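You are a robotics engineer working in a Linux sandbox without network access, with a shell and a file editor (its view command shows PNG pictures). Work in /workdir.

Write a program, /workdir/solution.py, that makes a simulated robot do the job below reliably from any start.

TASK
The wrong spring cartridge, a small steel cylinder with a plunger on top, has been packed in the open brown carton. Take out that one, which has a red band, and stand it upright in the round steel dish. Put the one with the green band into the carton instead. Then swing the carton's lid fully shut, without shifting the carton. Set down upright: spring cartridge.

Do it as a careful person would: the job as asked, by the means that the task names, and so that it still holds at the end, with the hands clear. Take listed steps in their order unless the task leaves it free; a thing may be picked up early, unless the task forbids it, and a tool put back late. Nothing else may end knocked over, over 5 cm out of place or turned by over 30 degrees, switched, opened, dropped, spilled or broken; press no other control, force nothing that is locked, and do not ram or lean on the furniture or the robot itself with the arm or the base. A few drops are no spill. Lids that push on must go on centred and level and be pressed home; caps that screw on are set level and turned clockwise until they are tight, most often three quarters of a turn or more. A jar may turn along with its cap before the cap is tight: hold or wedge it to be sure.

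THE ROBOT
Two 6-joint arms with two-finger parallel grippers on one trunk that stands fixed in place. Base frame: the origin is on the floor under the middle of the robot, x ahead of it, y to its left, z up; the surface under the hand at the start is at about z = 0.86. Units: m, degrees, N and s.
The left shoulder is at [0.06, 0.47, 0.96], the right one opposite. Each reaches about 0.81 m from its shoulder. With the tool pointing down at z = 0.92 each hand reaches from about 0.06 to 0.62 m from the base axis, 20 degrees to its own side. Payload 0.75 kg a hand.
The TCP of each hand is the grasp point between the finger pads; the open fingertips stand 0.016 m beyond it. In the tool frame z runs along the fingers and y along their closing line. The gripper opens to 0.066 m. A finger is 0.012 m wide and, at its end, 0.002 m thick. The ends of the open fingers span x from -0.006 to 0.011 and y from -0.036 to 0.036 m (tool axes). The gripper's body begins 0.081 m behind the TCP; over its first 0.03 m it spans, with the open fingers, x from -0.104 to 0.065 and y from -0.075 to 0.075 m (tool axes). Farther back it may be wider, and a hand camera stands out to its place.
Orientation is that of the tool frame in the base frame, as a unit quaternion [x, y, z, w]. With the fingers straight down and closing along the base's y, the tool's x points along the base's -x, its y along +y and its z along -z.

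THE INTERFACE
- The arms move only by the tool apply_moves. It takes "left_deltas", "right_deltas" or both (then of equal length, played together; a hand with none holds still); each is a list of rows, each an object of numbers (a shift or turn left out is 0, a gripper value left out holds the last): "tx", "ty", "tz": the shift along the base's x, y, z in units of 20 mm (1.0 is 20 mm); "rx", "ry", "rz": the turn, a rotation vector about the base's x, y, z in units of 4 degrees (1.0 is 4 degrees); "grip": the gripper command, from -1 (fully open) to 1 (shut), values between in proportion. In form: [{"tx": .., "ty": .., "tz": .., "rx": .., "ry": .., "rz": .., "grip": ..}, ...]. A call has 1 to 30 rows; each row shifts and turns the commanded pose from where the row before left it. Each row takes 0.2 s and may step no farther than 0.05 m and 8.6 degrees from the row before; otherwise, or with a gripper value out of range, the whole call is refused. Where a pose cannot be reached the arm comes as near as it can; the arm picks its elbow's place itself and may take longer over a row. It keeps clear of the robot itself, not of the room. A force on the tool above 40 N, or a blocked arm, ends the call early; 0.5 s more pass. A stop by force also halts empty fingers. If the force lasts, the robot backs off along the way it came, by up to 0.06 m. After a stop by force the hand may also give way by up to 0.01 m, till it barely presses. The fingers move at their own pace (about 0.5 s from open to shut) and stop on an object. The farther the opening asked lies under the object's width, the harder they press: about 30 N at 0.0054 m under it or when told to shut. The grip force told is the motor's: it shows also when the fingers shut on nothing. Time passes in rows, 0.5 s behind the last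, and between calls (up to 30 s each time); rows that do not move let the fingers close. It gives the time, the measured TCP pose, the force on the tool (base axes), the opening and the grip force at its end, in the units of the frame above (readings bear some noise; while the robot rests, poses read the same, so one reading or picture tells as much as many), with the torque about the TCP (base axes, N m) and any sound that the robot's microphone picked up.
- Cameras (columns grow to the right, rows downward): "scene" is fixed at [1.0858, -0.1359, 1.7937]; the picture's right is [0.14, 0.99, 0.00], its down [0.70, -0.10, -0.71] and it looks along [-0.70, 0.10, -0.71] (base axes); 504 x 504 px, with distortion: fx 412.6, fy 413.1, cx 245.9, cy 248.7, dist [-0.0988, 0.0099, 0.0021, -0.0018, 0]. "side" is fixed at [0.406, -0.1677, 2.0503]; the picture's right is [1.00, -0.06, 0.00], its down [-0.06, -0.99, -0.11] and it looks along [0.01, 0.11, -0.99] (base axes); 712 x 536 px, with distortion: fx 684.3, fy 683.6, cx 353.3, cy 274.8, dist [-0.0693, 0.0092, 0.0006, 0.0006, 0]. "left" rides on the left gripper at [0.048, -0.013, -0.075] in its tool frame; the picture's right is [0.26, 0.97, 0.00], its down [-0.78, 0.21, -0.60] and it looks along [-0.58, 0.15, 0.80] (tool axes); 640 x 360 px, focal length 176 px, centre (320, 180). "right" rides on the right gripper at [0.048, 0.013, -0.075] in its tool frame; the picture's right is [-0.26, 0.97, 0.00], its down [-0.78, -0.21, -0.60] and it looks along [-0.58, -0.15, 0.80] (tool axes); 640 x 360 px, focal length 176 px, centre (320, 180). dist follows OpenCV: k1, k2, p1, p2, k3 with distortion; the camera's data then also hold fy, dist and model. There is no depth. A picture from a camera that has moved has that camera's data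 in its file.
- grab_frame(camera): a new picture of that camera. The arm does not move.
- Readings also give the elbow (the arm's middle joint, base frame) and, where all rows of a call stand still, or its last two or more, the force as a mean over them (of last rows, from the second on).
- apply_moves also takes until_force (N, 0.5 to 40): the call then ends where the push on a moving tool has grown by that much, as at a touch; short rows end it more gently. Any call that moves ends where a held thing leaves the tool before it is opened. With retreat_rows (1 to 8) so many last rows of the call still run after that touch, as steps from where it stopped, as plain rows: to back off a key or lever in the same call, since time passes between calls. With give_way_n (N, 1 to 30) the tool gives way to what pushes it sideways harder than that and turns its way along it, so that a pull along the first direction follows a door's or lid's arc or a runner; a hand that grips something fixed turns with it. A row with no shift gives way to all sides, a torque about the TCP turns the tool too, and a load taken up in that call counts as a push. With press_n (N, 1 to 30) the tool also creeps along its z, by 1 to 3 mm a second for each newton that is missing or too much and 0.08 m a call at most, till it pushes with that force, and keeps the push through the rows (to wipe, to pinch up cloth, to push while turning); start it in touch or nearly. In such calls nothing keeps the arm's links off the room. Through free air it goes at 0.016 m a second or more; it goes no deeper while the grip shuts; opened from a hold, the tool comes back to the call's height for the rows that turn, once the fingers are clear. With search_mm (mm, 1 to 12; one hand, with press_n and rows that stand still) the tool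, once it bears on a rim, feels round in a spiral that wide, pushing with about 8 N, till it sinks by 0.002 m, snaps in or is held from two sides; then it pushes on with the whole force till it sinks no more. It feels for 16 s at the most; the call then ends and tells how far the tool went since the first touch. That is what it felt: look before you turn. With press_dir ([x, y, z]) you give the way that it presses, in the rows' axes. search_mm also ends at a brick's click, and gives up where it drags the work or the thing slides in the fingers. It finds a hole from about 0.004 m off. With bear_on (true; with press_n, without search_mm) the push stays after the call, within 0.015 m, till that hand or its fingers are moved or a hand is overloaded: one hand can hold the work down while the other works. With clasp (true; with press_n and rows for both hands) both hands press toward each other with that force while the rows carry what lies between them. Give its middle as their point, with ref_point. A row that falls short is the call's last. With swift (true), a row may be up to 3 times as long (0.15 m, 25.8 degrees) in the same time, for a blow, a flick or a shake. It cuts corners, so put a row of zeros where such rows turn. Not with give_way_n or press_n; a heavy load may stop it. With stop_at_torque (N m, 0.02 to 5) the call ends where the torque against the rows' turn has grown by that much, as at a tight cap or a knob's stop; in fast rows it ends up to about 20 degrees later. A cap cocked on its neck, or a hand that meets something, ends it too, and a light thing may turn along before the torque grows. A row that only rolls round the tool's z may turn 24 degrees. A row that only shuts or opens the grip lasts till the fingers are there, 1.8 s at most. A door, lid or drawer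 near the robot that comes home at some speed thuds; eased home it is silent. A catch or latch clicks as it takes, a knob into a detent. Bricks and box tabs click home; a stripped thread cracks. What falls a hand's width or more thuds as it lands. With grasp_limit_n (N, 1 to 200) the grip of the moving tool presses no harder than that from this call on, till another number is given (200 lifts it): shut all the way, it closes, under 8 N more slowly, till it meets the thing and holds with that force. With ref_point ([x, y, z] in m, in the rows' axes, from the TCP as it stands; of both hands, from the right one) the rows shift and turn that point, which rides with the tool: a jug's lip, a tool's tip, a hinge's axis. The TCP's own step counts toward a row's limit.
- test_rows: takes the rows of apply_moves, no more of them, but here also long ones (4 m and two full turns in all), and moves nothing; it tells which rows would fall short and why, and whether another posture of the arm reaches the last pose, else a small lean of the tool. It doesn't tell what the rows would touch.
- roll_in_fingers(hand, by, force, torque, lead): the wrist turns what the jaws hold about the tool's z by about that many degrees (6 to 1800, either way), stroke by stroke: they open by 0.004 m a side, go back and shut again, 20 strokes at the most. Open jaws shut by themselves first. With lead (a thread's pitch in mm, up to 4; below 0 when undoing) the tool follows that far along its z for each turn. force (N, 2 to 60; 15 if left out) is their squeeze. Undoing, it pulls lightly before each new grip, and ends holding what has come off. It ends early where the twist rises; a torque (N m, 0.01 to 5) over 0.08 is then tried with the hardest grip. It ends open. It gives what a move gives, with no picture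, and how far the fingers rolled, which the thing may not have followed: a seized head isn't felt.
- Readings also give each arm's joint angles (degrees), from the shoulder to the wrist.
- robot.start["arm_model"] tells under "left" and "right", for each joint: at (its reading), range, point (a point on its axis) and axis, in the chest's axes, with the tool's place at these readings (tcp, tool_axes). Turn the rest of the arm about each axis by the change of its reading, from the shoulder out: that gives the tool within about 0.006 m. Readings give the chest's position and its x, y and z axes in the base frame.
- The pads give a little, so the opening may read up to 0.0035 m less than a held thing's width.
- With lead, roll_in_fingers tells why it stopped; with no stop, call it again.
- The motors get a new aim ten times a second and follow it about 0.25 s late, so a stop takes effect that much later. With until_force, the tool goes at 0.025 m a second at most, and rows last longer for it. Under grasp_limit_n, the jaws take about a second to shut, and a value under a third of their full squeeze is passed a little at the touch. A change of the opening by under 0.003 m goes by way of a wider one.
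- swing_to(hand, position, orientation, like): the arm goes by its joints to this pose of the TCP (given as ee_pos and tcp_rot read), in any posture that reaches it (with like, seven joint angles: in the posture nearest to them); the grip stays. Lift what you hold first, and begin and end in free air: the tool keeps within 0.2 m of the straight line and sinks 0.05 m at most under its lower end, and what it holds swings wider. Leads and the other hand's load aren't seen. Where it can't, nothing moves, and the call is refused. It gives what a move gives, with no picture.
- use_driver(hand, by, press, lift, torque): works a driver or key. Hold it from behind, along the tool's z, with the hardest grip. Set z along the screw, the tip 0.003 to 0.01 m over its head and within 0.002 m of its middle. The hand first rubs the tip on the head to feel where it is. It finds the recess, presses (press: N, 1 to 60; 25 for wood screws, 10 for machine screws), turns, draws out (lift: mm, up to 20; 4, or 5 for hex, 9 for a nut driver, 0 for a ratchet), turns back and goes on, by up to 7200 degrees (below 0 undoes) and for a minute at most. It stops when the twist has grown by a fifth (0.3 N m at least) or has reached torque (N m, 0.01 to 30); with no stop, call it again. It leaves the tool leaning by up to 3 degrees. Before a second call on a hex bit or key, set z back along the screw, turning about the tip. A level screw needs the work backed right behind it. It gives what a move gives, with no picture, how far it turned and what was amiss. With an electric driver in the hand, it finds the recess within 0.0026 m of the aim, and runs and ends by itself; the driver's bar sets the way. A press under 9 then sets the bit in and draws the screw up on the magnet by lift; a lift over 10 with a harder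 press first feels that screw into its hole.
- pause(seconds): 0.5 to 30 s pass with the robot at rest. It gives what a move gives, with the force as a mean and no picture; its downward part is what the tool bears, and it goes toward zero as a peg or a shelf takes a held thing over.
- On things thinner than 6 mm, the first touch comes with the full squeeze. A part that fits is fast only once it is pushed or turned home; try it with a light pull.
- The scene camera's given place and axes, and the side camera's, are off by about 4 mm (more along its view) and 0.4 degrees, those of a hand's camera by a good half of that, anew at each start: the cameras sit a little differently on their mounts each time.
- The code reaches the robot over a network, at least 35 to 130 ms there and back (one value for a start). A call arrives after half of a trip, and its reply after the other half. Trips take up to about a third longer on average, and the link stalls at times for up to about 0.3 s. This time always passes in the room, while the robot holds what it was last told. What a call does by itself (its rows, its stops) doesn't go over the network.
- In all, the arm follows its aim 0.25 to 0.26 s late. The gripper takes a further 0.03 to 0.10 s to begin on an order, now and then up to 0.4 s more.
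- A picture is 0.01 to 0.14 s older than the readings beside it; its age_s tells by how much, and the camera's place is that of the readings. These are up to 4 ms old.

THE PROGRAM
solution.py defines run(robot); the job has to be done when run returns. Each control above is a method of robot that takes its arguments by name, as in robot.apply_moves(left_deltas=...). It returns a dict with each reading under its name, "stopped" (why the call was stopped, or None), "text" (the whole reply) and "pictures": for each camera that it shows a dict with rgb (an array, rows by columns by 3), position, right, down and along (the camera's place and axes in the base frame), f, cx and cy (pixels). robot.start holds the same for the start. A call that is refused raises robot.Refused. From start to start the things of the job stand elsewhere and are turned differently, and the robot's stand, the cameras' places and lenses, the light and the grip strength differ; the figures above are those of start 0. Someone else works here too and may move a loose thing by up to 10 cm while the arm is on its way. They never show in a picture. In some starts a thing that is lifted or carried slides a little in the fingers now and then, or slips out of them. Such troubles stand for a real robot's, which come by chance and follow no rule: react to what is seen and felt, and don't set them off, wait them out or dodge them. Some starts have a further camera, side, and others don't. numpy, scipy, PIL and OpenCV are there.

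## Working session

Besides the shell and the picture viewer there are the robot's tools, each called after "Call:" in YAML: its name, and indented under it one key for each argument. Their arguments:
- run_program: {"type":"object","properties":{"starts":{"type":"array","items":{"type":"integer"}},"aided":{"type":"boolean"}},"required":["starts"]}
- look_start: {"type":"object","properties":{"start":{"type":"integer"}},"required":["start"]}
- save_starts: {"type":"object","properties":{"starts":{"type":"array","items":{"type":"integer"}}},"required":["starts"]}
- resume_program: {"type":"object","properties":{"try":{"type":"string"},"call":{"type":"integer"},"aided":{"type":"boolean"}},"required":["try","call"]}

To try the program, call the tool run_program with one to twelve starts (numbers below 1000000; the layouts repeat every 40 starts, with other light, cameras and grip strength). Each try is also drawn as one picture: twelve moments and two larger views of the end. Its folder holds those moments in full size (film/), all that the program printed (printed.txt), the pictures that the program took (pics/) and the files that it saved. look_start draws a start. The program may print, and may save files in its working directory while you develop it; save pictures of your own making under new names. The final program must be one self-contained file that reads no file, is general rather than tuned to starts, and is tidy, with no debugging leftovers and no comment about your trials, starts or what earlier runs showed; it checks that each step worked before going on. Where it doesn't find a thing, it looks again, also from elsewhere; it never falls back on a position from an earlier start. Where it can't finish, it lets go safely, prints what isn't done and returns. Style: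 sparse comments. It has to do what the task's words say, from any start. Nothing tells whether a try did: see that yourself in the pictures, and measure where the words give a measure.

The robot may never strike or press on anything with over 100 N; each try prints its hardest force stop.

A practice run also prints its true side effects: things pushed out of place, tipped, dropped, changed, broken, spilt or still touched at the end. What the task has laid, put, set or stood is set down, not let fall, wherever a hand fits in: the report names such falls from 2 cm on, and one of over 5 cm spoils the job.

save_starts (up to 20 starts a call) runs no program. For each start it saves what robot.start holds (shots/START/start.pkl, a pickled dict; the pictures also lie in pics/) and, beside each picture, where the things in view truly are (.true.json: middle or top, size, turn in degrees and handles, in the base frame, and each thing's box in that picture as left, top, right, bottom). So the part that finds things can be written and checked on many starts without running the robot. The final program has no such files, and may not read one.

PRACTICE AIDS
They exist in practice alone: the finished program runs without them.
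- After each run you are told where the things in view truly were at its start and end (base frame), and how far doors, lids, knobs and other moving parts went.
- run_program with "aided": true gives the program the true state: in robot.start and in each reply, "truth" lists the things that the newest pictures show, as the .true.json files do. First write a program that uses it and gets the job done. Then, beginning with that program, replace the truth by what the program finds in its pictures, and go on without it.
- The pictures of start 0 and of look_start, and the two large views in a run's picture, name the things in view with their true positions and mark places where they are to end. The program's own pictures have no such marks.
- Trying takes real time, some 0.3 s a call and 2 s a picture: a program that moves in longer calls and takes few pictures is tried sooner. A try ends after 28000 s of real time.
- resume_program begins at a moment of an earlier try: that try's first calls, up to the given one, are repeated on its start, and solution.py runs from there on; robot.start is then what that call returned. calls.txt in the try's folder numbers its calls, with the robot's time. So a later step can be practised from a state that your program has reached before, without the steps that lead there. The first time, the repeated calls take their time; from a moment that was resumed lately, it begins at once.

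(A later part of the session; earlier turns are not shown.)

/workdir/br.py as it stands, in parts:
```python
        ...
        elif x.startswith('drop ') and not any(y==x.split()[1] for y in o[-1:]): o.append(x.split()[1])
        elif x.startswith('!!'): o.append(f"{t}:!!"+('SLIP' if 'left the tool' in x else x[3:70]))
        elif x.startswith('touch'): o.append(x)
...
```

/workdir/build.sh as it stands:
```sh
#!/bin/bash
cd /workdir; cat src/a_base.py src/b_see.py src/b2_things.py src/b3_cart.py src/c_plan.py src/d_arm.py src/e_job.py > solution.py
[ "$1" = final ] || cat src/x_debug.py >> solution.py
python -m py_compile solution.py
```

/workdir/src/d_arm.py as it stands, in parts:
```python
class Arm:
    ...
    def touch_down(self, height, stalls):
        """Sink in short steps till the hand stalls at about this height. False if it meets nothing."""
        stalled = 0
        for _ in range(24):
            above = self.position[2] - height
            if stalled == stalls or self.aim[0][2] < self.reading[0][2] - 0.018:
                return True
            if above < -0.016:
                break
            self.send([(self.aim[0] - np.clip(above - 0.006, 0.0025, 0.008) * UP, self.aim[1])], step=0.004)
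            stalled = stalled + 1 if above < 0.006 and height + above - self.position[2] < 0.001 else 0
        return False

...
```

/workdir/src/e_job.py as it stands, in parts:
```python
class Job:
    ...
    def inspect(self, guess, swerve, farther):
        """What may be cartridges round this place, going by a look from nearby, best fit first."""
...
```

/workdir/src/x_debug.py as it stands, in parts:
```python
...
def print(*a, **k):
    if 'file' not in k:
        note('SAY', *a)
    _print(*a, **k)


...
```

```bash
cd /workdir && sed -i "s/        elif x.startswith('!!'): o.append/        elif x.startswith('!!') and 'short row' in x[:16]: o[-1].endswith('short') or o.append(f\"{t}:short\")\n        elif x.startswith('!!'): o.append/" br.py && python br.py 51_649 | cut -c1-900; awk '$2>95 && $2<140' runs/051_start649/moves.txt | sed -e "s/{'parts.*//" | cut -c1-170
```

```text
051_start649 choose r body dish 8 13:pick 31:<the cartridge is out of sight.> choose r body dish 8 51:pick gap0.0252 105:off8 113:short 121:off43 122:short 128:off24 129:!!None [heard: thud] DROP 137:!!stopped in row 22 (right hand): the arm was blocked; the commanded  137:<stopped in row 22 (right hand): the arm was blocke> 137:short 165:off308 choose r body stand -37 165:pick 182:short 192:off360 194:short 200:off357 200:short 208:off359 208:<the hand is held up.> 209:short 214:off348 215:short 253:off286 choose r head dish -39 253:pick 271:short 279:off257 280:short 290:off309 293:short 319:off53 320:short 328:off25 328:<the hand is held up.> 329:short 335:off11 336:short 383:off164 choose r head dish -37 383:pick 402:short 410:off91 411:short 420:off85 423:short 437:off15 438:short 446:off21 446:<the hand is held up.> 447:short 452:off12 453:short 493:off63 choose r body stand -25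 49
68 95.5 right 3 [490  42 900] 0.0252 20.8 [25.9, 23.9, -1.9] [45.8, 49.6, 0.0, 49.2, 18.5, 50.4, -45.6] None 
69 96.5 right 2 [490  42 900] 0.0252 21.2 [25.0, 24.1, -2.0] [45.9, 49.6, 0.0, 49.3, 17.9, 50.3, -44.9] None 
70 97.5 right 2 [491  42 900] 0.0252 21.1 [25.5, 24.9, -1.2] [45.9, 49.0, 0.0, 50.4, 17.9, 49.0, -44.9] None 
71 98.5 right 2 [489  43 900] 0.0252 21.1 [11.5, 12.1, -5.1] [45.9, 48.9, 0.0, 50.6, 18.7, 48.9, -44.9] None 
72 99.7 right 3 [491  41 936] 0.0252 20.5 [-21.9, -23.6, -6.7] [46.5, 48.8, 0.0, 43.0, 13.4, 57.2, -37.0] None 
73 100.6 right 2 [491  42 931] 0.0252 21.0 [-23.6, -25.3, -6.5] [46.5, 50.4, 0.0, 40.7, 13.3, 59.4, -35.8] None 
74 101.6 right 2 [491  42 926] 0.0252 20.6 [4.4, 3.7, 4.8] [46.6, 50.9, 0.0, 40.6, 13.0, 59.1, -35.7] None 
75 102.6 right 2 [489  42 915] 0.0252 21.1 [20.8, 21.5, 0.5] [47.6, 50.9, 0.0, 42.2, 9.8, 57.7, -29.3] None 
76 103.8 right 3 [489  43 923] 0.0252 20.8 [3.8, 4.9, -7.1] [47.7, 50.8, 0.0, 40.7, 9.4, 59.1, -28.5] None 
77 104.8 right 2 [490  44 929] 0.0252 21.2 [22.7, 25.4, 1.0] [47.7, 49.6, 0.0, 42.6, 9.6, 57.0, -28.9] None 
78 105.8 right 2 [490  41 928] 0.0252 20.7 [-3.5, -2.7, -8.2] [47.4, 49.3, 0.0, 43.1, 10.0, 57.3, -29.1] None 
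79 106.9 right 3 [491  38 943] 0.0252 20.8 [11.1, 13.4, -3.8] [47.0, 48.0, 0.0, 43.0, 10.5, 58.1, -30.0] None 
80 107.9 right 2 [490  36 944] 0.0252 20.6 [24.7, 26.4, 0.8] [47.0, 47.5, 0.0, 43.6, 10.2, 58.1, -29.6] None 
81 109.1 right 3 [487  32 960] 0.0252 20.6 [20.6, 23.7, -0.2] [46.9, 45.6, 0.0, 44.0, 10.1, 59.7, -29.6] None 
82 111.1 right 7 [ 480   -8 1018] 0.0252 21.2 [-2.8, -1.7, -11.5] [44.6, 39.1, 0.0, 43.6, 10.6, 70.3, -29.8] None 
83 112.5 right 4 [ 481  -10 1049] 0.0252 21.4 [5.2, 7.2, -4.1] [44.4, 37.0, 0.0, 42.3, 10.7, 70.5, -30.0] None 
84 113.9 right 7 [ 530   20 1054] 0.0252 20.6 [-3.2, -3.2, 2.8] [44.4, 53.7, 0.0, 13.3, 6.6, 73.8, -12.6] None 
85 114.7 right 4 [ 537   24 1049] 0.0252 20.9 [-6.3, -6.8, 0.2] [44.6, 53.8, 0.0, 14.6, 5.3, 70.8, -10.2] None 
86 115.5 right 3 [ 538   26 1049] 0.0252 20.9 [-5.8, -6.4, 0.4] [44.6, 54.0, 0.0, 14.6, 5.1, 70.0, -9.5] None 
87 116.3 right 1 [ 539   26 1049] 0.0252 20.9 [-5.3, -5.2, 0.8] [44.6, 54.1, 0.0, 14.4, 4.9, 70.0, -9.2] None 
88 117.1 right 6 [ 542   28 1047] 0.0252 21.0 [-0.4, -0.8, 2.3] [44.7, 55.8, 0.0, 11.6, 4.7, 70.3, -8.7] None 
89 118.0 right 1 [ 543   28 1047] 0.0252 20.8 [1.4, 0.3, 1.8] [44.7, 55.9, 0.0, 11.7, 4.5, 70.1, -8.4] None 
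90 118.7 right 5 [ 544   28 1047] 0.0252 21.0 [0.3, -2.1, 1.9] [44.7, 55.6, 0.0, 12.2, 4.3, 69.4, -8.0] None 
91 119.5 right 1 [ 544   29 1047] 0.0252 20.6 [-0.6, -0.8, 2.6] [44.7, 55.6, 0.0, 12.2, 4.3, 69.4, -8.0] None 
92 120.3 right 5 [ 546   30 1047] 0.0252 21.4 [-2.2, -2.7, 2.4] [44.8, 55.5, 0.0, 12.8, 3.6, 68.3, -6.8] None 
93 121.1 right 1 [ 546   30 1046] 0.0252 20.7 [-3.1, -3.2, 2.1] [44.9, 55.6, 0.0, 12.9, 3.5, 68.1, -6.5] None 
94 122.3 right 6 [ 552   34 1044] 0.0252 20.9 [-0.9, -0.9, 4.1] [45.0, 56.9, 0.0, 11.5, 2.8, 66.4, -4.8] None 
95 123.1 right 1 [ 552   34 1043] 0.0252 20.5 [-0.2, -1.6, 3.6] [45.0, 56.9, 0.0, 11.5, 2.8, 66.3, -4.8] None 
96 124.0 right 5 [ 558   38 1036] 0.0252 20.6 [-0.7, -2.2, 3.3] [45.3, 58.0, 0.0, 11.5, 1.0, 64.2, -2.5] None 
97 124.8 right 1 [ 558   38 1035] 0.0252 21.0 [-0.4, -1.2, 3.5] [45.3, 58.0, 0.0, 11.5, 1.0, 64.2, -2.5] None 
98 125.8 right 5 [ 563   40 1029] 0.0252 21.3 [0.1, -1.6, 3.2] [45.4, 58.9, 0.0, 11.4, -0.1, 62.6, -0.6] None 
99 126.6 right 1 [ 563   40 1029] 0.0252 21.1 [-0.3, -0.9, 3.4] [45.4, 58.9, 0.0, 11.4, -0.1, 62.6, -0.6] None 
100 127.4 right 4 [ 564   42 1026] 0.0252 20.6 [-0.8, -1.7, 3.4] [45.5, 59.4, 0.0, 11.2, -0.4, 61.8, 0.1] None 
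101 128.2 right 1 [ 564   43 1026] 0.0252 21.1 [0.1, -1.7, 2.8] [45.5, 59.4, 0.0, 11.3, -0.4, 61.8, 0.1] None 
102 129.5 right 3 [ 565   43 1026] 0.0461 0.1 [-1.6, -2.1, 3.8] [45.5, 59.5, 0.0, 11.2, -0.3, 61.6, 0.1] None 
103 130.5 right 2 [ 572   48 1032] 0.0461 0.1 [-5.7, -4.9, 1.3] [45.4, 65.1, 0.0, 0.8, -0.3, 62.1, 2.6] None 
104 131.6 right 2 [ 573   48 1029] 0.0461 0.0 [-7.7, -6.4, 0.8] [45.4, 65.1, 0.0, 1.1, -0.3, 62.0, 2.6] None 
105 137.1 right 22 [ 501 -307 1198] 0.0461 0.1 [-8.8, -3.7, -11.9] [21.2, 38.2, 0.0, 0.9, -2.6, 126.8, 13.8] stopped in row 22 (right hand): the arm was blocked; the comm
106 137.9 right 10 [ 501 -307 1198] 0.0461 0.2 [-9.5, -4.2, -11.3] [21.2, 38.2, 0.0, 1.0, -2.6, 126.8, 13.8] None 
107 138.7 right 10 [ 501 -307 1198] 0.0461 0.0 [-6.9, -3.4, -9.8] [21.2, 38.2, 0.0, 1.0, -2.6, 126.8, 13.8] None 
108 139.5 right 10 [ 501 -307 1198] 0.0461 0.1 [-7.2, -2.7, -9.6] [21.2, 38.2, 0.0, 1.0, -2.6, 126.8, 13.8] None 
```

```bash
cd /workdir && python br.py 51_648 60 162 | cut -c1-130 | grep -v '#' | head -60; awk '$2>95 && $2<162' runs/051_start648/moves.txt | sed -e "s/{'parts': //; s/'dish.*'carton'//; s/stopped in row.*measured o[a-z]*/STOP/" | cut -c1-220
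```

```text
  64.4    at [ 438  -97 1026] want [ 438  -99 1026][44 32  0] dz -1 E [ 4.7  3.7 -4.4] gap 0.0459
  64.4    hand [ 4 -4  5] [-1.2  1.   0.6] 0.69
  64.4    spots [[564, -89]]
  64.4    cart [518 -22 902] moved [18 17 23] axis [-12. -55.  -6.] fit 0.09 red 0.0
  64.4    cart [575 -92 887] moved [12 -3  8] axis [-8. -1. 56.] fit 0.48 red 0.19
  64.4 found red [583 -90 880] [ 0.  0. 10.] 0.48
  64.4    grasp right 0.0 -14 [576 -91 892][-97   4  26]
  64.4    grasp left 0.0 -817 [576 -83 889][-27  57 -27]
  64.4    grasp right 0.017 -12 [576 -92 909][-93   4  24]
  64.4    grasp left 0.017 -825 [578 -81 905][-21  55 -33]
  64.4    grasp right 0.0 -20 [576 -91 892][-97   4  26]
  64.4    grasp left 0.0 -110 [576 -83 889][-27  57 -27]
  64.4    grasp right 0.017 -18 [576 -92 909][-93   4  24]
  64.4    grasp left 0.017 -109 [578 -81 905][-21  55 -33]
  64.4    grasp right 0.0 -20 [576 -91 892][-96   5  26]
  64.4    grasp left 0.0 -96 [580 -79 888][  6  38 -50]
  64.4    grasp right 0.017 -20 [573 -91 908][-96   6  37]
  64.4    grasp left 0.017 -99 [577 -81 905][-118   49   49]
  64.4    grasp right 0.0 -14 [576 -91 892][-97   4  26]
  64.4 choose ('r', 'body', 'dish', np.int64(-14))
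  64.4 BEGIN pick
  83.3 grip 0.046 0.0459 [ 439  -95 1031]
  83.3    grasp right 0.0 -14 [576 -91 892][-97   4  26]
  83.3    way [576 -91 892][-97   4  26] [ 562  -82 1027][-77   4  32] [ 4  5  5 10 15 20 20 20 20 20]
  83.3    route right [ 562  -82 1027][-77   4  32] 20 20
  91.9    at [ 561  -81 1023] want [ 562  -82 1027][-77   4  32] dz 3 E [ 3.4  4.7 -3.8] gap 0.0459
  91.9    hand [-19  12   8] [-1.1 -4.8  1.7] 0.68
  91.9    cart [589 -94 895] moved [ 6 -4 15] axis [-3.  1. 57.] fit 0.63 red 0.11
  91.9    grasp right 0.0 -27 [585 -96 889][-66  44  28]
  91.9    way [585 -96 889][-66  44  28] [ 568  -71 1024][-56  41  34] [ 2 11 15 17 16 20 20 20 20 20]
  91.9    route right [ 568  -71 1024][-56  41  34] 9 -18
 100.4    reach off 9 [ 1  0 -9] [ 568  -71 1024][-56  41  34]
 101.8    at [568 -70 986] want [568 -71 979][-61  41  34] dz 9 E [ 2.4 -0.  -2. ] gap 0.0459
 101.8    hand [ -2  -6 -10] [1.6 2.8 0. ] 0.58
 101.8    cart [581 -87 887] moved [-14  11   8] axis [ 0.  1. 57.] fit 0.7 red 0.39
 106.7    at [559 -64 939] want [558 -65 934][-66  41  34] dz -5 E [ 3.9  2.8 -2.1] gap 0.0459
 106.7    hand [ 17 -10  -5] [ 0.4 -1.7  0.7] 0.63
 106.7    cart [581 -83 880] moved [-2  6  1] axis [-1.  1. 57.] fit 0.7 red 0.4
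 112.8    at [573 -83 887] want [573 -81 889][-66  44  28] dz -11 E [ 4.4  1.2 -1.3] gap 0.0456
 112.8    hand [ 2 -2  1] [ 0.9  0.7 -1.5] 0.76
 112.8    cart [578 -84 880] moved [-3 -1  1] axis [-1. -1. 57.] fit 0.69 red 0.46
 120.5    at [569 -81 888] want [569 -82 889][-66  44  28] dz -12 E [ 5.3  1.9 -2.8] gap 0.0459
 120.5    hand [-1  1  1] [0.8 0.5 0.3] 0.82
 120.5    cart [578 -83 880] moved [0 1 1] axis [ 0. -1. 57.] fit 0.72 red 0.47
 123.3 grip 0 0.0213 [570 -80 894]
 123.3    way [569 -81 889][-66  44  28] [ 554  -52 1054][-41  44  32] [-42   3  10  15  16  20  20  20  20  20  20  20]
 127.2    !! stopped in row 2 (right hand): the force on the tool passed its limit at 40 N (the readings are from after the stop);
 127.2 SAY Trying again: stopped in row 2 (right hand): the force on the tool passed its limit at 40 N (the readings are from afte
 127.2 BEGIN survey
 127.2 carton [499 -46] [ -0.2 110. ] 0.65
 127.2 dish [ 434 -353] 0.86
 127.2    way [563 -68 899][-61  47  28] [ 553  -60 1049][-41  41  30] [-3 11 15 16 20 20 20 20 20 20 20]
 141.9    route right [ 574    3 1043][202 -48   0] 41 -110
 151.3 !! short row 9 (row 9: the arm is stretched; short by 0.021 m and 7.0
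 152.6 !! short row 2 (row 2: the arm is stretched; short by 0.011 m and 4.0
 154.2 !! short row 1 (row 1: the arm is stretched; short by 0.008 m and 2.0
 155.9 !! short row 1 (row 1: the arm is stretched; short by 0.006 m and 1.0
 157.6 !! short row 1 (row 1: the arm is stretched; short by 0.008 m and 1.0
 160.1    !! stopped in row 4 (right hand): the force on the tool passed its limit at 40 N (the readings are from after the stop);
 160.1 SAY Trying again: stopped in row 4 (right hand): the force on the tool passed its limit at 40 N (the readings are from afte
43 97.2 right 10 [ 568  -70 1009] 0.0459 0.0 [-19.7, -24.1, -4.7] [50.4, 45.9, 0.0, 42.6, -46.9, 69.0, 98.7] None [([582, -98, 876], 0), ([416, -164, 873], 0)], : [500, -50, 0.0], 'lid': 110.1}
44 98.3 right 2 [ 569  -68 1007] 0.0459 0.1 [11.2, 14.5, 4.3] [50.4, 45.9, 0.0, 43.1, -47.2, 67.9, 99.0] None [([582, -98, 876], 0), ([416, -164, 873], 0)], : [500, -50, 0.0], 'lid': 110.1}
45 99.4 right 2 [ 569  -69 1008] 0.0459 0.1 [-2.6, -4.1, -4.4] [50.4, 45.9, 0.0, 42.8, -47.1, 68.3, 98.0] None [([582, -98, 876], 0), ([416, -164, 873], 0)], : [500, -50, 0.0], 'lid': 110.1}
46 100.4 right 2 [ 569  -70 1006] 0.0459 0.2 [21.7, 27.9, 3.4] [50.2, 45.8, 0.0, 43.1, -46.9, 68.3, 99.0] None [([582, -98, 876], 0), ([416, -164, 873], 0)], : [500, -50, 0.0], 'lid': 110.1}
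47 101.8 right 4 [568 -70 978] 0.0459 0.0 [-19.2, -25.9, -3.7] [51.0, 49.9, 0.0, 41.2, -49.5, 71.0, 104.6] None [([582, -98, 876], 0), ([416, -164, 873], 0)], : [500, -50, 0.0], 'lid': 110.1}
49 104.2 right 3 [558 -61 966] 0.0459 0.1 [8.3, 12.0, 3.8] [53.1, 50.0, 0.0, 44.9, -54.2, 69.8, 110.4] None [([582, -98, 876], 0), ([416, -164, 873], 0)], : [500, -50, 0.0], 'lid': 110.1}
50 105.4 right 3 [558 -66 959] 0.0459 0.1 [-15.4, -23.1, -2.1] [53.2, 52.6, 0.0, 41.6, -55.0, 73.4, 113.3] None [([582, -98, 876], 0), ([416, -164, 873], 0)], : [500, -50, 0.0], 'lid': 110.1}
51 106.7 right 3 [559 -64 944] 0.0459 0.2 [3.2, 4.1, 6.5] [53.2, 53.5, 0.0, 42.9, -55.5, 72.0, 115.7] None [([582, -98, 876], 0), ([416, -164, 873], 0)], : [500, -50, 0.0], 'lid': 110.1}
53 109.2 right 3 [562 -59 926] 0.0459 0.0 [-19.2, -27.2, -1.0] [53.2, 62.0, 0.0, 28.5, -52.6, 79.0, 108.9] None [([582, -98, 876], 0), ([416, -164, 873], 0)], : [500, -50, 0.0], 'lid': 110.1}
54 110.3 right 2 [561 -59 929] 0.0459 0.1 [-19.4, -26.0, -1.7] [53.2, 62.7, 0.0, 26.4, -51.9, 80.3, 108.1] None [([582, -98, 876], 0), ([416, -164, 873], 0)], : [500, -50, 0.0], 'lid': 110.1}
55 111.5 right 3 [568 -68 913] 0.0459 0.0 [-18.3, -24.3, 0.7] [52.6, 65.6, 0.0, 24.3, -53.5, 81.6, 107.1] None [([582, -98, 876], 0), ([416, -164, 873], 0)], : [500, -50, 0.0], 'lid': 110.1}
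56 112.8 right 3 [573 -83 898] 0.0456 0.1 [15.0, 20.0, 3.6] [51.5, 65.2, 0.0, 28.2, -54.4, 80.7, 109.2] None [([582, -98, 876], 0), ([416, -164, 873], 0)], : [500, -50, 0.0], 'lid': 110.1}
58 115.2 right 2 [572 -84 898] 0.0456 0.1 [18.6, 22.5, 3.2] [51.5, 63.4, 0.0, 31.9, -55.0, 79.1, 109.6] None [([582, -98, 876], 0), ([416, -164, 873], 0)], : [500, -50, 0.0], 'lid': 110.2}
59 116.3 right 2 [570 -83 898] 0.0456 0.0 [21.0, 25.5, 2.5] [51.7, 62.5, 0.0, 33.7, -55.1, 78.4, 110.5] None [([582, -98, 876], 0), ([416, -164, 873], 0)], : [500, -50, 0.0], 'lid': 110.2}
60 117.3 right 2 [569 -82 897] 0.0456 0.1 [3.1, 0.7, -1.4] [51.8, 62.5, 0.0, 33.7, -55.0, 78.4, 110.5] None [([582, -98, 876], 0), ([416, -164, 873], 0)], : [500, -50, 0.0], 'lid': 110.2}
61 118.5 right 2 [568 -82 898] 0.0459 0.1 [-6.3, -10.0, -4.1] [51.9, 62.5, 0.0, 33.5, -54.6, 78.7, 110.3] None [([582, -98, 876], 0), ([416, -164, 873], 0)], : [500, -50, 0.0], 'lid': 110.2}
62 119.5 right 2 [568 -81 898] 0.0459 0.0 [17.1, 21.3, -1.4] [51.9, 62.4, 0.0, 33.5, -54.6, 78.7, 111.0] None [([582, -98, 876], 0), ([416, -164, 873], 0)], : [500, -50, 0.0], 'lid': 110.2}
63 120.5 right 2 [569 -81 900] 0.0459 0.1 [-8.4, -11.1, -4.0] [51.9, 62.4, 0.0, 33.4, -55.0, 78.7, 110.3] None [([582, -98, 876], 0), ([416, -164, 873], 0)], : [500, -50, 0.0], 'lid': 110.3}
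65 123.3 right 3 [570 -80 906] 0.0213 25.0 [-10.3, -13.3, -3.3] [51.9, 62.4, 0.0, 32.5, -55.3, 78.8, 110.0] None [([584, -98, 880], 20), ([416, -164, 873], 0)], : [500, -50, 0.0], 'lid': 110.3}
66 124.8 right 3 [566 -72 906] 0.0213 24.4 [23.9, 29.6, -3.5] [53.1, 61.8, 0.0, 35.1, -57.9, 77.2, 107.6] None [([580, -91, 880], 18), ([416, -164, 873], 0)], : [500, -50, 0.0], 'lid': 110.3}
67 125.8 right 2 [563 -68 908] 0.0213 25.0 [15.2, 20.5, -7.2] [53.4, 61.4, 0.0, 35.5, -57.9, 76.9, 107.5] None [([578, -87, 882], 18), ([416, -164, 873], 0)], : [500, -50, 0.0], 'lid': 110.3}
68 127.2 right 2 [563 -68 910] 0.0213 24.8 [-10.8, -13.6, -2.3] [53.4, 61.0, 0.0, 35.7, -57.8, 76.9, 107.7] STOP [([578, -87, 885], 18), ([416, -164, 873], 0)], : [500, -50, 0.0], 'lid': 110.3}
71 131.8 right 3 [561 -68 906] 0.0213 25.6 [22.2, 32.5, -5.8] [53.1, 59.0, 0.0, 39.4, -56.0, 74.2, 108.6] None [([575, -85, 880], 18), ([416, -164, 873], 0)], : [500, -50, 0.0], 'lid': 110.3}
72 133.0 right 3 [564 -69 925] 0.0213 24.6 [22.2, 31.1, -3.6] [52.8, 56.3, 0.0, 41.0, -55.9, 73.1, 108.7] None [([578, -86, 900], 20), ([416, -164, 873], 0)], : [500, -50, 0.0], 'lid': 110.3}
73 134.3 right 3 [560 -64 935] 0.0213 24.9 [1.0, 0.9, -9.7] [52.8, 55.6, 0.0, 39.2, -52.8, 73.8, 107.1] None [([574, -80, 910], 21), ([416, -164, 873], 0)], : [500, -50, 0.0], 'lid': 110.3}
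74 135.5 right 3 [557 -64 956] 0.0213 25.3 [3.3, 4.8, -8.3] [53.1, 55.2, 0.0, 36.1, -52.2, 76.7, 104.9] None [([572, -79, 930], 21), ([416, -164, 873], 0)], : [500, -50, 0.0], 'lid': 110.3}
75 136.7 right 3 [553 -58 977] 0.0213 24.1 [22.7, 30.1, -0.5] [53.2, 50.0, 0.0, 42.0, -51.2, 72.0, 102.8] None [([568, -72, 951], 22), ([416, -164, 873], 0)], : [500, -50, 0.0], 'lid': 110.3}
76 137.8 right 2 [552 -60 982] 0.0213 25.6 [-0.7, -2.7, -9.1] [53.2, 50.0, 0.0, 40.8, -50.8, 73.4, 100.4] None [([567, -74, 957], 21), ([416, -164, 873], 0)], : [500, -50, 0.0], 'lid': 110.3}
77 139.0 right 3 [ 552  -56 1002] 0.0213 24.9 [22.1, 29.5, 1.1] [52.7, 46.0, 0.0, 43.9, -48.5, 69.4, 95.9] None [([567, -68, 978], 21), ([416, -164, 873], 0)], : [500, -50, 0.0], 'lid': 110.3}
78 140.7 right 5 [ 556  -54 1042] 0.0213 25.1 [21.6, 29.0, 5.7] [50.8, 42.7, 0.0, 41.4, -41.6, 67.6, 81.1] None [([570, -64, 1018], 20), ([416, -164, 873], 0)], : [500, -50, 0.0], 'lid': 110.3}
79 141.9 right 3 [ 552  -60 1060] 0.0213 25.5 [21.9, 28.9, 5.1] [50.9, 39.1, 0.0, 45.1, -42.4, 65.8, 82.0] None [([567, -69, 1036], 21), ([416, -164, 873], 0)], : [500, -50, 0.0], 'lid': 110.3}
80 148.9 right 30 [404 -85 999] 0.0213 24.8 [-13.9, -27.4, -5.4] [63.3, 49.6, 0.0, 36.3, -46.8, 112.7, -84.8] None [([415, -109, 982], 90), ([416, -164, 873], 0)], : [528, -9, 6.0], 'lid': 114.9}
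81 151.3 right 11 [ 541  -13 1052] 0.0213 24.7 [-7.2, -9.0, -1.7] [53.5, 55.2, 0.0, 14.4, -35.8, 78.7, -142.3] None [([562, -18, 1036], 90), ([416, -164, 873], 0)], : [528, -9, 6.0], 'lid': 114.9}
82 152.6 right 3 [ 564   -3 1051] 0.0213 25.2 [-7.1, -7.1, 0.5] [49.9, 55.4, 0.0, 14.0, -26.8, 71.0, -153.9] None [([584, -5, 1038], 91), ([416, -164, 873], 0)], : [528, -9, 6.0], 'lid': 114.9}
83 153.4 right 1 [ 564   -2 1052] 0.0213 25.4 [-5.5, -5.4, -0.4] [49.9, 55.6, 0.0, 13.6, -26.6, 71.0, -154.2] None [([585, -4, 1039], 91), ([416, -164, 873], 0)], : [528, -9, 6.0], 'lid': 114.9}
84 154.2 right 2 [ 568   -1 1049] 0.0213 25.5 [1.0, 1.9, 1.2] [49.3, 55.9, 0.0, 13.6, -25.0, 69.7, -156.2] None [([588, -2, 1036], 91), ([416, -164, 873], 0)], : [528, -9, 6.0], 'lid': 114.9}
85 155.1 right 1 [ 568    0 1048] 0.0213 24.9 [0.1, 2.5, 1.7] [49.3, 55.9, 0.0, 13.6, -25.0, 69.7, -156.3] None [([588, -2, 1036], 91), ([416, -164, 873], 0)], : [528, -9, 6.0], 'lid': 114.9}
86 155.9 right 2 [ 571    2 1031] 0.0213 25.1 [-2.0, -0.9, -6.0] [49.1, 56.2, 0.0, 16.3, -24.7, 67.5, -156.8] None [([591, 0, 1018], 90), ([416, -164, 873], 0)], : [528, -9, 6.0], 'lid': 114.9}
87 156.8 right 1 [ 571    2 1031] 0.0213 24.8 [-2.3, -1.5, -7.0] [49.1, 56.2, 0.0, 16.2, -24.4, 67.5, -157.1] None [([591, 0, 1018], 90), ([416, -164, 873], 0)], : [528, -9, 6.0], 'lid': 114.9}
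88 157.6 right 3 [ 570    0 1054] 0.0213 24.8 [-4.8, -5.3, -1.7] [49.0, 55.6, 0.0, 13.6, -24.2, 68.8, -158.0] None [([590, -1, 1042], 92), ([416, -164, 873], 0)], : [528, -9, 6.0], 'lid': 114.9}
89 158.4 right 1 [ 570    0 1054] 0.0213 24.9 [-4.6, -4.7, -1.1] [49.0, 55.6, 0.0, 13.6, -24.1, 68.8, -158.0] None [([590, -1, 1042], 92), ([416, -164, 873], 0)], : [528, -9, 6.0], 'lid': 114.9}
90 160.1 right 4 [575   3 997] 0.0213 25.5 [13.5, 15.1, 4.8] [48.6, 52.5, 0.0, 29.9, -25.5, 58.2, -153.5] STOP [([595, -1, 984], 90), ([416, -164, 873], 0)], : [528, -9, 6.0], 'lid': 114.9}
91 161.5 right 3 [568   1 992] 0.0213 25.1 [-22.8, -25.1, -6.3] [48.9, 50.5, 0.0, 34.2, -25.9, 57.6, -152.6] STOP [([587, -4, 978], 89), ([416, -164, 873], 0)], : [528, -9, 6.0], 'lid': 114.9}
```

```bash
cd /workdir && python br.py 51_642 435 530 | cut -c1-130 | grep -v '#' | grep -v 'grasp ' | head -70; awk '$2>478 && $2<530' runs/051_start642/moves.txt | sed -e "s/{'parts': //; s/, (\[4.*//; s/stopped in row.*measured o[a-z]*/STOP/" | cut -c1-220 | tail -32
```

```text
 435.9    at [ 409  -73 1024] want [ 409  -72 1023][49 32  0] dz -2 E [-1.7  1.8 -1.2] gap 0.0
 435.9    hand [2 1 0] [ 0.6 -0.1  2.5] 0.71
 435.9    spots [[512, 14], [470, 17]]
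 435.9    cart [469  -4 885] moved [3 4 6] axis [53. 20. -2.] fit 0.47 red 0.47
 435.9    cart [499  12 859] moved [-13  -2 -20] axis [-57.   0.  -3.] fit 0.27 red 0.4
 435.9    cart [478   2 875] moved [  8 -15  -4] axis [54. 19.  2.] fit 0.48 red 0.49
 435.9 found red [477   2 875] [ 9.  3. -1.] 0.48
 435.9 choose ('r', 'body', 'lay', np.int64(-23))
 435.9 BEGIN pick
 445.1 grip 0.046 0.0456 [ 410  -73 1024]
 445.1    way [474  -8 885][210 -46  -5] [ 465  -31 1035][195 -40  -3] [ 0  5  5 10 16 20 20 20 20 20 20]
 445.1    route right [ 465  -31 1035][195 -40  -3] 26 20
 453.0    at [ 467  -32 1036] want [ 465  -31 1035][195 -40  -3] dz -3 E [-1.1  1.7  1.3] gap 0.0456
 453.0    hand [-2 -4  4] [-2.3 -0.8 -1. ] 0.62
 453.0    cart [480   4 878] moved [3 2 3] axis [54. 18.  1.] fit 0.45 red 0.37
 453.0    way [478  -6 886][211 -42  -6] [ 463  -25 1036][196 -36  -6] [ 1  4  7 12 19 20 20 20 20 20 20]
 453.0    route right [ 463  -25 1036][196 -36  -6] 2 20
 463.1    at [464 -26 978] want [463 -25 976][196 -36  -6] dz 1 E [-3.5  0.9  0.2] gap 0.0456
 463.1    hand [ 6 -5 -3] [ 1.2  0.6 -0.4] 0.62
 463.1    cart [473   9 879] moved [-7  4  4] axis [54. 18. -0.] fit 0.54 red 0.53
 468.6    at [456 -16 931] want [455 -15 931][201 -39  -4] dz -3 E [-2.3  1.5 -0.1] gap 0.0456
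 468.6    hand [ 3 -4 -6] [ 1.1  1.  -1. ] 0.46
 468.6    cart [470  13 875] moved [-3  3  0] axis [54. 18.  5.] fit 0.55 red 0.65
 475.1    at [468   2 885] want [468   3 886][211 -42  -6] dz -3 E [-2.3  1.5 -0.1] gap 0.0454
 475.1    hand [ 4 -8  4] [ 0.3 -0.1 -0.9] 0.7
 475.1    cart [468  13 879] moved [-2  0  4] axis [54. 17. -3.] fit 0.67 red 0.69
 478.1    at [467   4 886] want [466   3 886][211 -42  -6] dz -2 E [-2.   1.4 -1. ] gap 0.0452
 478.1    hand [-2 -4  7] [ 0.2 -0.2 -0.4] 0.69
 478.1    cart [468  16 884] moved [0 2 9] axis [54. 19. -1.] fit 0.67 red 0.7
 484.3 grip 0 0.026 [467   6 882]
 484.3 BEGIN put
 484.3    drop lay 3 [ 306 -243  880][-29 -42   0]
 484.3    drop lay 3 [ 306 -243  880][-29 -42   0]
 484.3    way [ 306 -243  880][-29 -42   0] [ 306 -243 1060][-29 -42   0] [18 20 20 20 20 20 20 20 20 20 20 20 20]
 484.3    way [465   6 886][211 -42  -6] [ 448   -7 1051][196 -36  -8] [-1  4  6 11 17 20 20 20 20 20 20 20]
 499.2    route right [ 306 -243 1060][-29 -42   0] 37 19
 509.2    at [ 306 -244 1060] want [ 306 -243 1060][-29 -42   0] dz -2 E [-1.7  1.2 -1.5] gap 0.0258
 509.2    cart [ 295 -240 1049] moved [-5  0 -4] axis [-49.  29.   3.] fit 0.67 red 0.74
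 509.2    drop lay 12 [ 309 -243  885][-29 -34   0]
 509.2    way [ 309 -243  885][-29 -34   0] [ 309 -243 1050][-29 -34   0] [20 20 20 20 20 20 20 20 20 20 20 20]
 509.2    route right [ 309 -243 1050][-29 -34   0] 3 20
 514.3    at [ 311 -241  982] want [ 309 -243  975][-29 -34   0] dz -2 E [-1.7  1.2 -1.5] gap 0.0258
 514.3    cart [ 302 -239  967] moved [ 0  0 -1] axis [-50.  27.  -7.] fit 0.75 red 0.74
 516.0    at [ 311 -241  938] want [ 309 -243  931][-29 -34   0] dz -2 E [-1.7  1.2 -1.5] gap 0.0258
 516.0    cart [ 302 -239  925] moved [0 0 1] axis [-51.  24.  -7.] fit 0.72 red 0.73
 517.5    at [ 311 -241  907] want [ 309 -242  901][-29 -34   0] dz -2 E [-1.7  1.2 -1.5] gap 0.0258
 517.5    cart [ 302 -239  893] moved [0 0 0] axis [-51.  25.  -7.] fit 0.71 red 0.74
 529.3 touch -19 NOSTALL ([0, -2, 17], -129)
 529.3 SAY Trying again: the cartridge found no floor.
 529.3 BEGIN survey
 529.3 carton [413 -55] [ -3.7 114. ] 0.71
 529.3 dish [ 431 -334] 0.57
 529.3    way [ 309 -243  896][-29 -34   0] [ 309 -243 1061][-29 -34   0] [20 20 20 20 20 20 20 20 20 20 20 20]

334 486.5 right 3 [462   3 885] 0.0258 20.7 [0.5, -2.2, -3.7] [52.3, 35.2, 0.0, 82.7, -24.0, 21.3, -139.6] None [([476, -11, 876], 97)
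335 487.7 right 3 [461   4 890] 0.0258 21.1 [7.4, 10.8, -7.3] [52.4, 34.6, 0.0, 82.7, -23.0, 21.5, -139.7] None [([474, -10, 881], 97)
336 488.8 right 3 [461   4 899] 0.0258 21.4 [0.3, 0.9, -10.1] [52.4, 33.7, 0.0, 82.7, -22.9, 21.9, -140.8] None [([474, -9, 890], 97)
337 489.8 right 2 [463   4 902] 0.0258 21.1 [4.7, 6.4, -7.9] [52.4, 33.5, 0.0, 82.7, -24.1, 21.7, -139.1] None [([476, -9, 893], 96)
338 490.9 right 3 [465   4 919] 0.0258 21.2 [2.8, 1.0, -8.4] [53.0, 32.6, 0.0, 81.1, -26.7, 24.7, -136.4] None [([478, -9, 909], 96)
339 492.1 right 3 [452  -1 932] 0.0258 21.6 [0.2, -0.1, -10.4] [54.7, 31.0, 0.0, 79.2, -26.5, 33.5, -133.0] None [([464, -14, 922], 100)
340 493.2 right 3 [452  -3 948] 0.0258 21.3 [-0.1, 0.1, -8.6] [54.5, 30.8, 0.0, 75.3, -22.1, 39.6, -132.6] None [([462, -14, 938], 103)
341 494.4 right 3 [450  -6 964] 0.0258 20.9 [0.9, 1.4, -9.6] [54.5, 29.0, 0.0, 75.2, -21.3, 41.1, -133.6] None [([460, -17, 954], 103)
342 495.5 right 3 [448  -7 978] 0.0258 21.5 [2.5, 4.3, -7.8] [54.4, 27.9, 0.0, 74.2, -19.7, 43.0, -135.8] None [([457, -18, 968], 103)
343 496.7 right 3 [449  -7 993] 0.0258 20.7 [-0.3, -1.2, -8.7] [54.4, 27.4, 0.0, 72.2, -18.9, 45.3, -136.9] None [([457, -17, 983], 103)
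344 497.8 right 3 [ 451   -8 1007] 0.0258 21.2 [0.0, -1.0, -9.3] [54.4, 27.3, 0.0, 69.8, -18.9, 47.9, -137.1] None [([459, -17, 996], 103)
345 499.2 right 4 [ 449   -6 1050] 0.0258 21.2 [-14.6, -18.4, -9.5] [53.8, 27.9, 0.0, 59.4, -13.5, 58.9, -143.9] None [([455, -14, 1040], 105)
346 506.4 right 30 [ 330 -207 1055] 0.0258 21.4 [17.4, 13.6, 3.0] [37.5, 20.3, 0.0, 67.9, 14.5, 117.0, 30.4] None [([329, -212, 1057], 106)
347 508.3 right 7 [ 311 -239 1056] 0.0258 20.9 [16.9, 7.7, 2.5] [25.2, 9.8, 0.0, 87.5, 32.6, 108.2, 54.8] None [([310, -240, 1063], 93)
348 509.2 right 2 [ 306 -244 1062] 0.0258 20.9 [16.1, 7.2, 3.5] [23.7, 7.5, 0.0, 90.0, 34.5, 107.4, 53.9] None [([306, -245, 1069], 92)
350 511.4 right 3 [ 313 -241 1046] 0.0258 21.4 [7.3, 2.2, -3.3] [27.2, 7.5, 0.0, 89.7, 27.1, 103.0, 55.4] None [([312, -242, 1051], 101)
351 512.3 right 2 [ 310 -241 1054] 0.0258 20.9 [15.2, 8.3, 3.4] [26.8, 5.3, 0.0, 90.8, 28.0, 101.7, 55.2] None [([309, -241, 1059], 101)
352 514.3 right 7 [ 311 -241  984] 0.0258 20.9 [1.7, -0.4, 5.1] [27.3, 8.4, 0.0, 100.0, 26.3, 90.8, 50.1] None [([311, -240, 989], 102)
354 516.0 right 4 [ 311 -241  940] 0.0258 20.8 [1.9, -0.2, 3.8] [27.3, 11.5, 0.0, 104.7, 26.3, 83.9, 46.7] None [([311, -240, 945], 102)
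356 517.5 right 3 [ 311 -241  909] 0.0258 20.3 [1.9, -0.1, 4.8] [27.4, 14.4, 0.0, 107.3, 26.6, 78.9, 44.2] None [([311, -239, 914], 103)
358 518.9 right 2 [ 308 -242  897] 0.0258 21.2 [1.0, 0.5, 4.3] [26.6, 15.5, 0.0, 109.0, 28.6, 77.3, 40.9] None [([309, -240, 902], 101)
359 519.8 right 2 [ 308 -241  894] 0.0258 20.8 [2.4, 1.7, 4.9] [26.6, 15.9, 0.0, 109.1, 28.7, 76.8, 40.7] None [([310, -239, 899], 101)
360 520.8 right 2 [ 309 -242  891] 0.0258 20.9 [2.2, 0.5, 5.3] [26.5, 16.3, 0.0, 109.3, 28.7, 76.4, 40.4] None [([311, -240, 896], 101)
361 521.7 right 2 [ 309 -242  889] 0.0258 20.8 [2.6, 1.3, 5.0] [26.5, 16.4, 0.0, 109.5, 28.8, 76.0, 40.2] None [([310, -240, 894], 101)
362 522.7 right 2 [ 309 -242  886] 0.0258 20.8 [3.2, 1.2, 6.9] [26.5, 16.8, 0.0, 109.7, 28.8, 75.6, 40.0] None [([310, -240, 891], 101)
363 523.6 right 2 [ 308 -242  884] 0.0258 21.0 [2.8, 1.6, 4.6] [26.5, 17.0, 0.0, 109.9, 28.9, 75.3, 39.8] None [([310, -240, 889], 101)
364 524.6 right 2 [ 309 -242  881] 0.0258 20.9 [3.5, 0.8, 6.0] [26.4, 17.4, 0.0, 109.9, 28.9, 74.9, 39.5] None [([311, -240, 886], 101)
365 525.5 right 2 [ 309 -242  879] 0.0258 20.5 [2.7, 1.2, 5.6] [26.4, 17.6, 0.0, 110.1, 29.0, 74.5, 39.3] None [([310, -240, 884], 101)
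366 526.5 right 2 [ 309 -242  876] 0.0258 20.8 [3.0, 0.8, 5.1] [26.4, 17.9, 0.0, 110.2, 29.0, 74.2, 39.1] None [([310, -240, 881], 101)
367 527.4 right 2 [ 309 -242  874] 0.0258 20.9 [3.0, 2.2, 5.6] [26.4, 18.2, 0.0, 110.3, 29.1, 73.8, 38.9] None [([311, -240, 879], 101)
368 528.4 right 2 [ 308 -242  872] 0.0258 21.4 [2.3, 2.0, 5.9] [26.4, 18.4, 0.0, 110.5, 29.2, 73.5, 38.7] None [([310, -240, 877], 101)
369 529.3 right 2 [ 309 -242  869] 0.0258 21.2 [5.6, 1.5, 6.5] [26.4, 18.8, 0.0, 110.6, 29.3, 73.1, 38.5] None [([311, -240, 874], 101)
```

```bash
cd /workdir && grep -l "joint 3.* at its end" runs/*/trace.txt runs/*/printed.txt 2>/dev/null | head; python - <<'E'
import glob,re
for d in sorted(glob.glob('runs/0[34]*/moves.txt')+glob.glob('runs/05*/moves.txt')):
    m=99
    for l in open(d):
        g=re.findall(r'\[([^\[\]]*)\]',l)
        try:
            j=[float(x) for x in g[2].split(',')]
        except: continue
        if len(j)==7: m=min(m,j[3])
    if m<13: print(d[5:18],m,end='; ')
E
ls runs | cut -c1-3 | uniq -c | tail -22 | tr '\n' ' '
```

```text
runs/051_start649/trace.txt
030_start121/ 12.8; 046_start648/ 12.4; 050_start648/ 12.9; 051_start649/ 0.8;      10 030       1 031       1 032       1 033      10 034      10 035      10 036      10 037       5 038       4 039      10 040      10 041       1 042      10 043       2 044       4 045       4 046       1 047       1 048       1 049       6 050       6 051 
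```

```bash
cd /workdir && python - <<'E'
from ed import *
import inspect,ed
print(inspect.getsource(ed)[:900])
E
sed -i 's/for _ in range(24):/for _ in range(30):/; s/if above < -0.016:/if above < -0.03:/' src/d_arm.py && grep -n "range(30)\|above < -0.03" src/d_arm.py && ./build.sh
```

```text
def sub(f,a,b,n=1):
    f='/workdir/src/'+f
    s=open(f).read();assert a in s,(f,a);open(f,'w').write(s.replace(a,b) if n==0 else s.replace(a,b,n))
def swap(f,a,b,new):
    f='/workdir/src/'+f
    s=open(f).read();i=s.index(a);j=s.index(b,i+1) if b else len(s);open(f,'w').write(s[:i]+new+s[j:])

103:        for _ in range(30):
107:            if above < -0.03:
```

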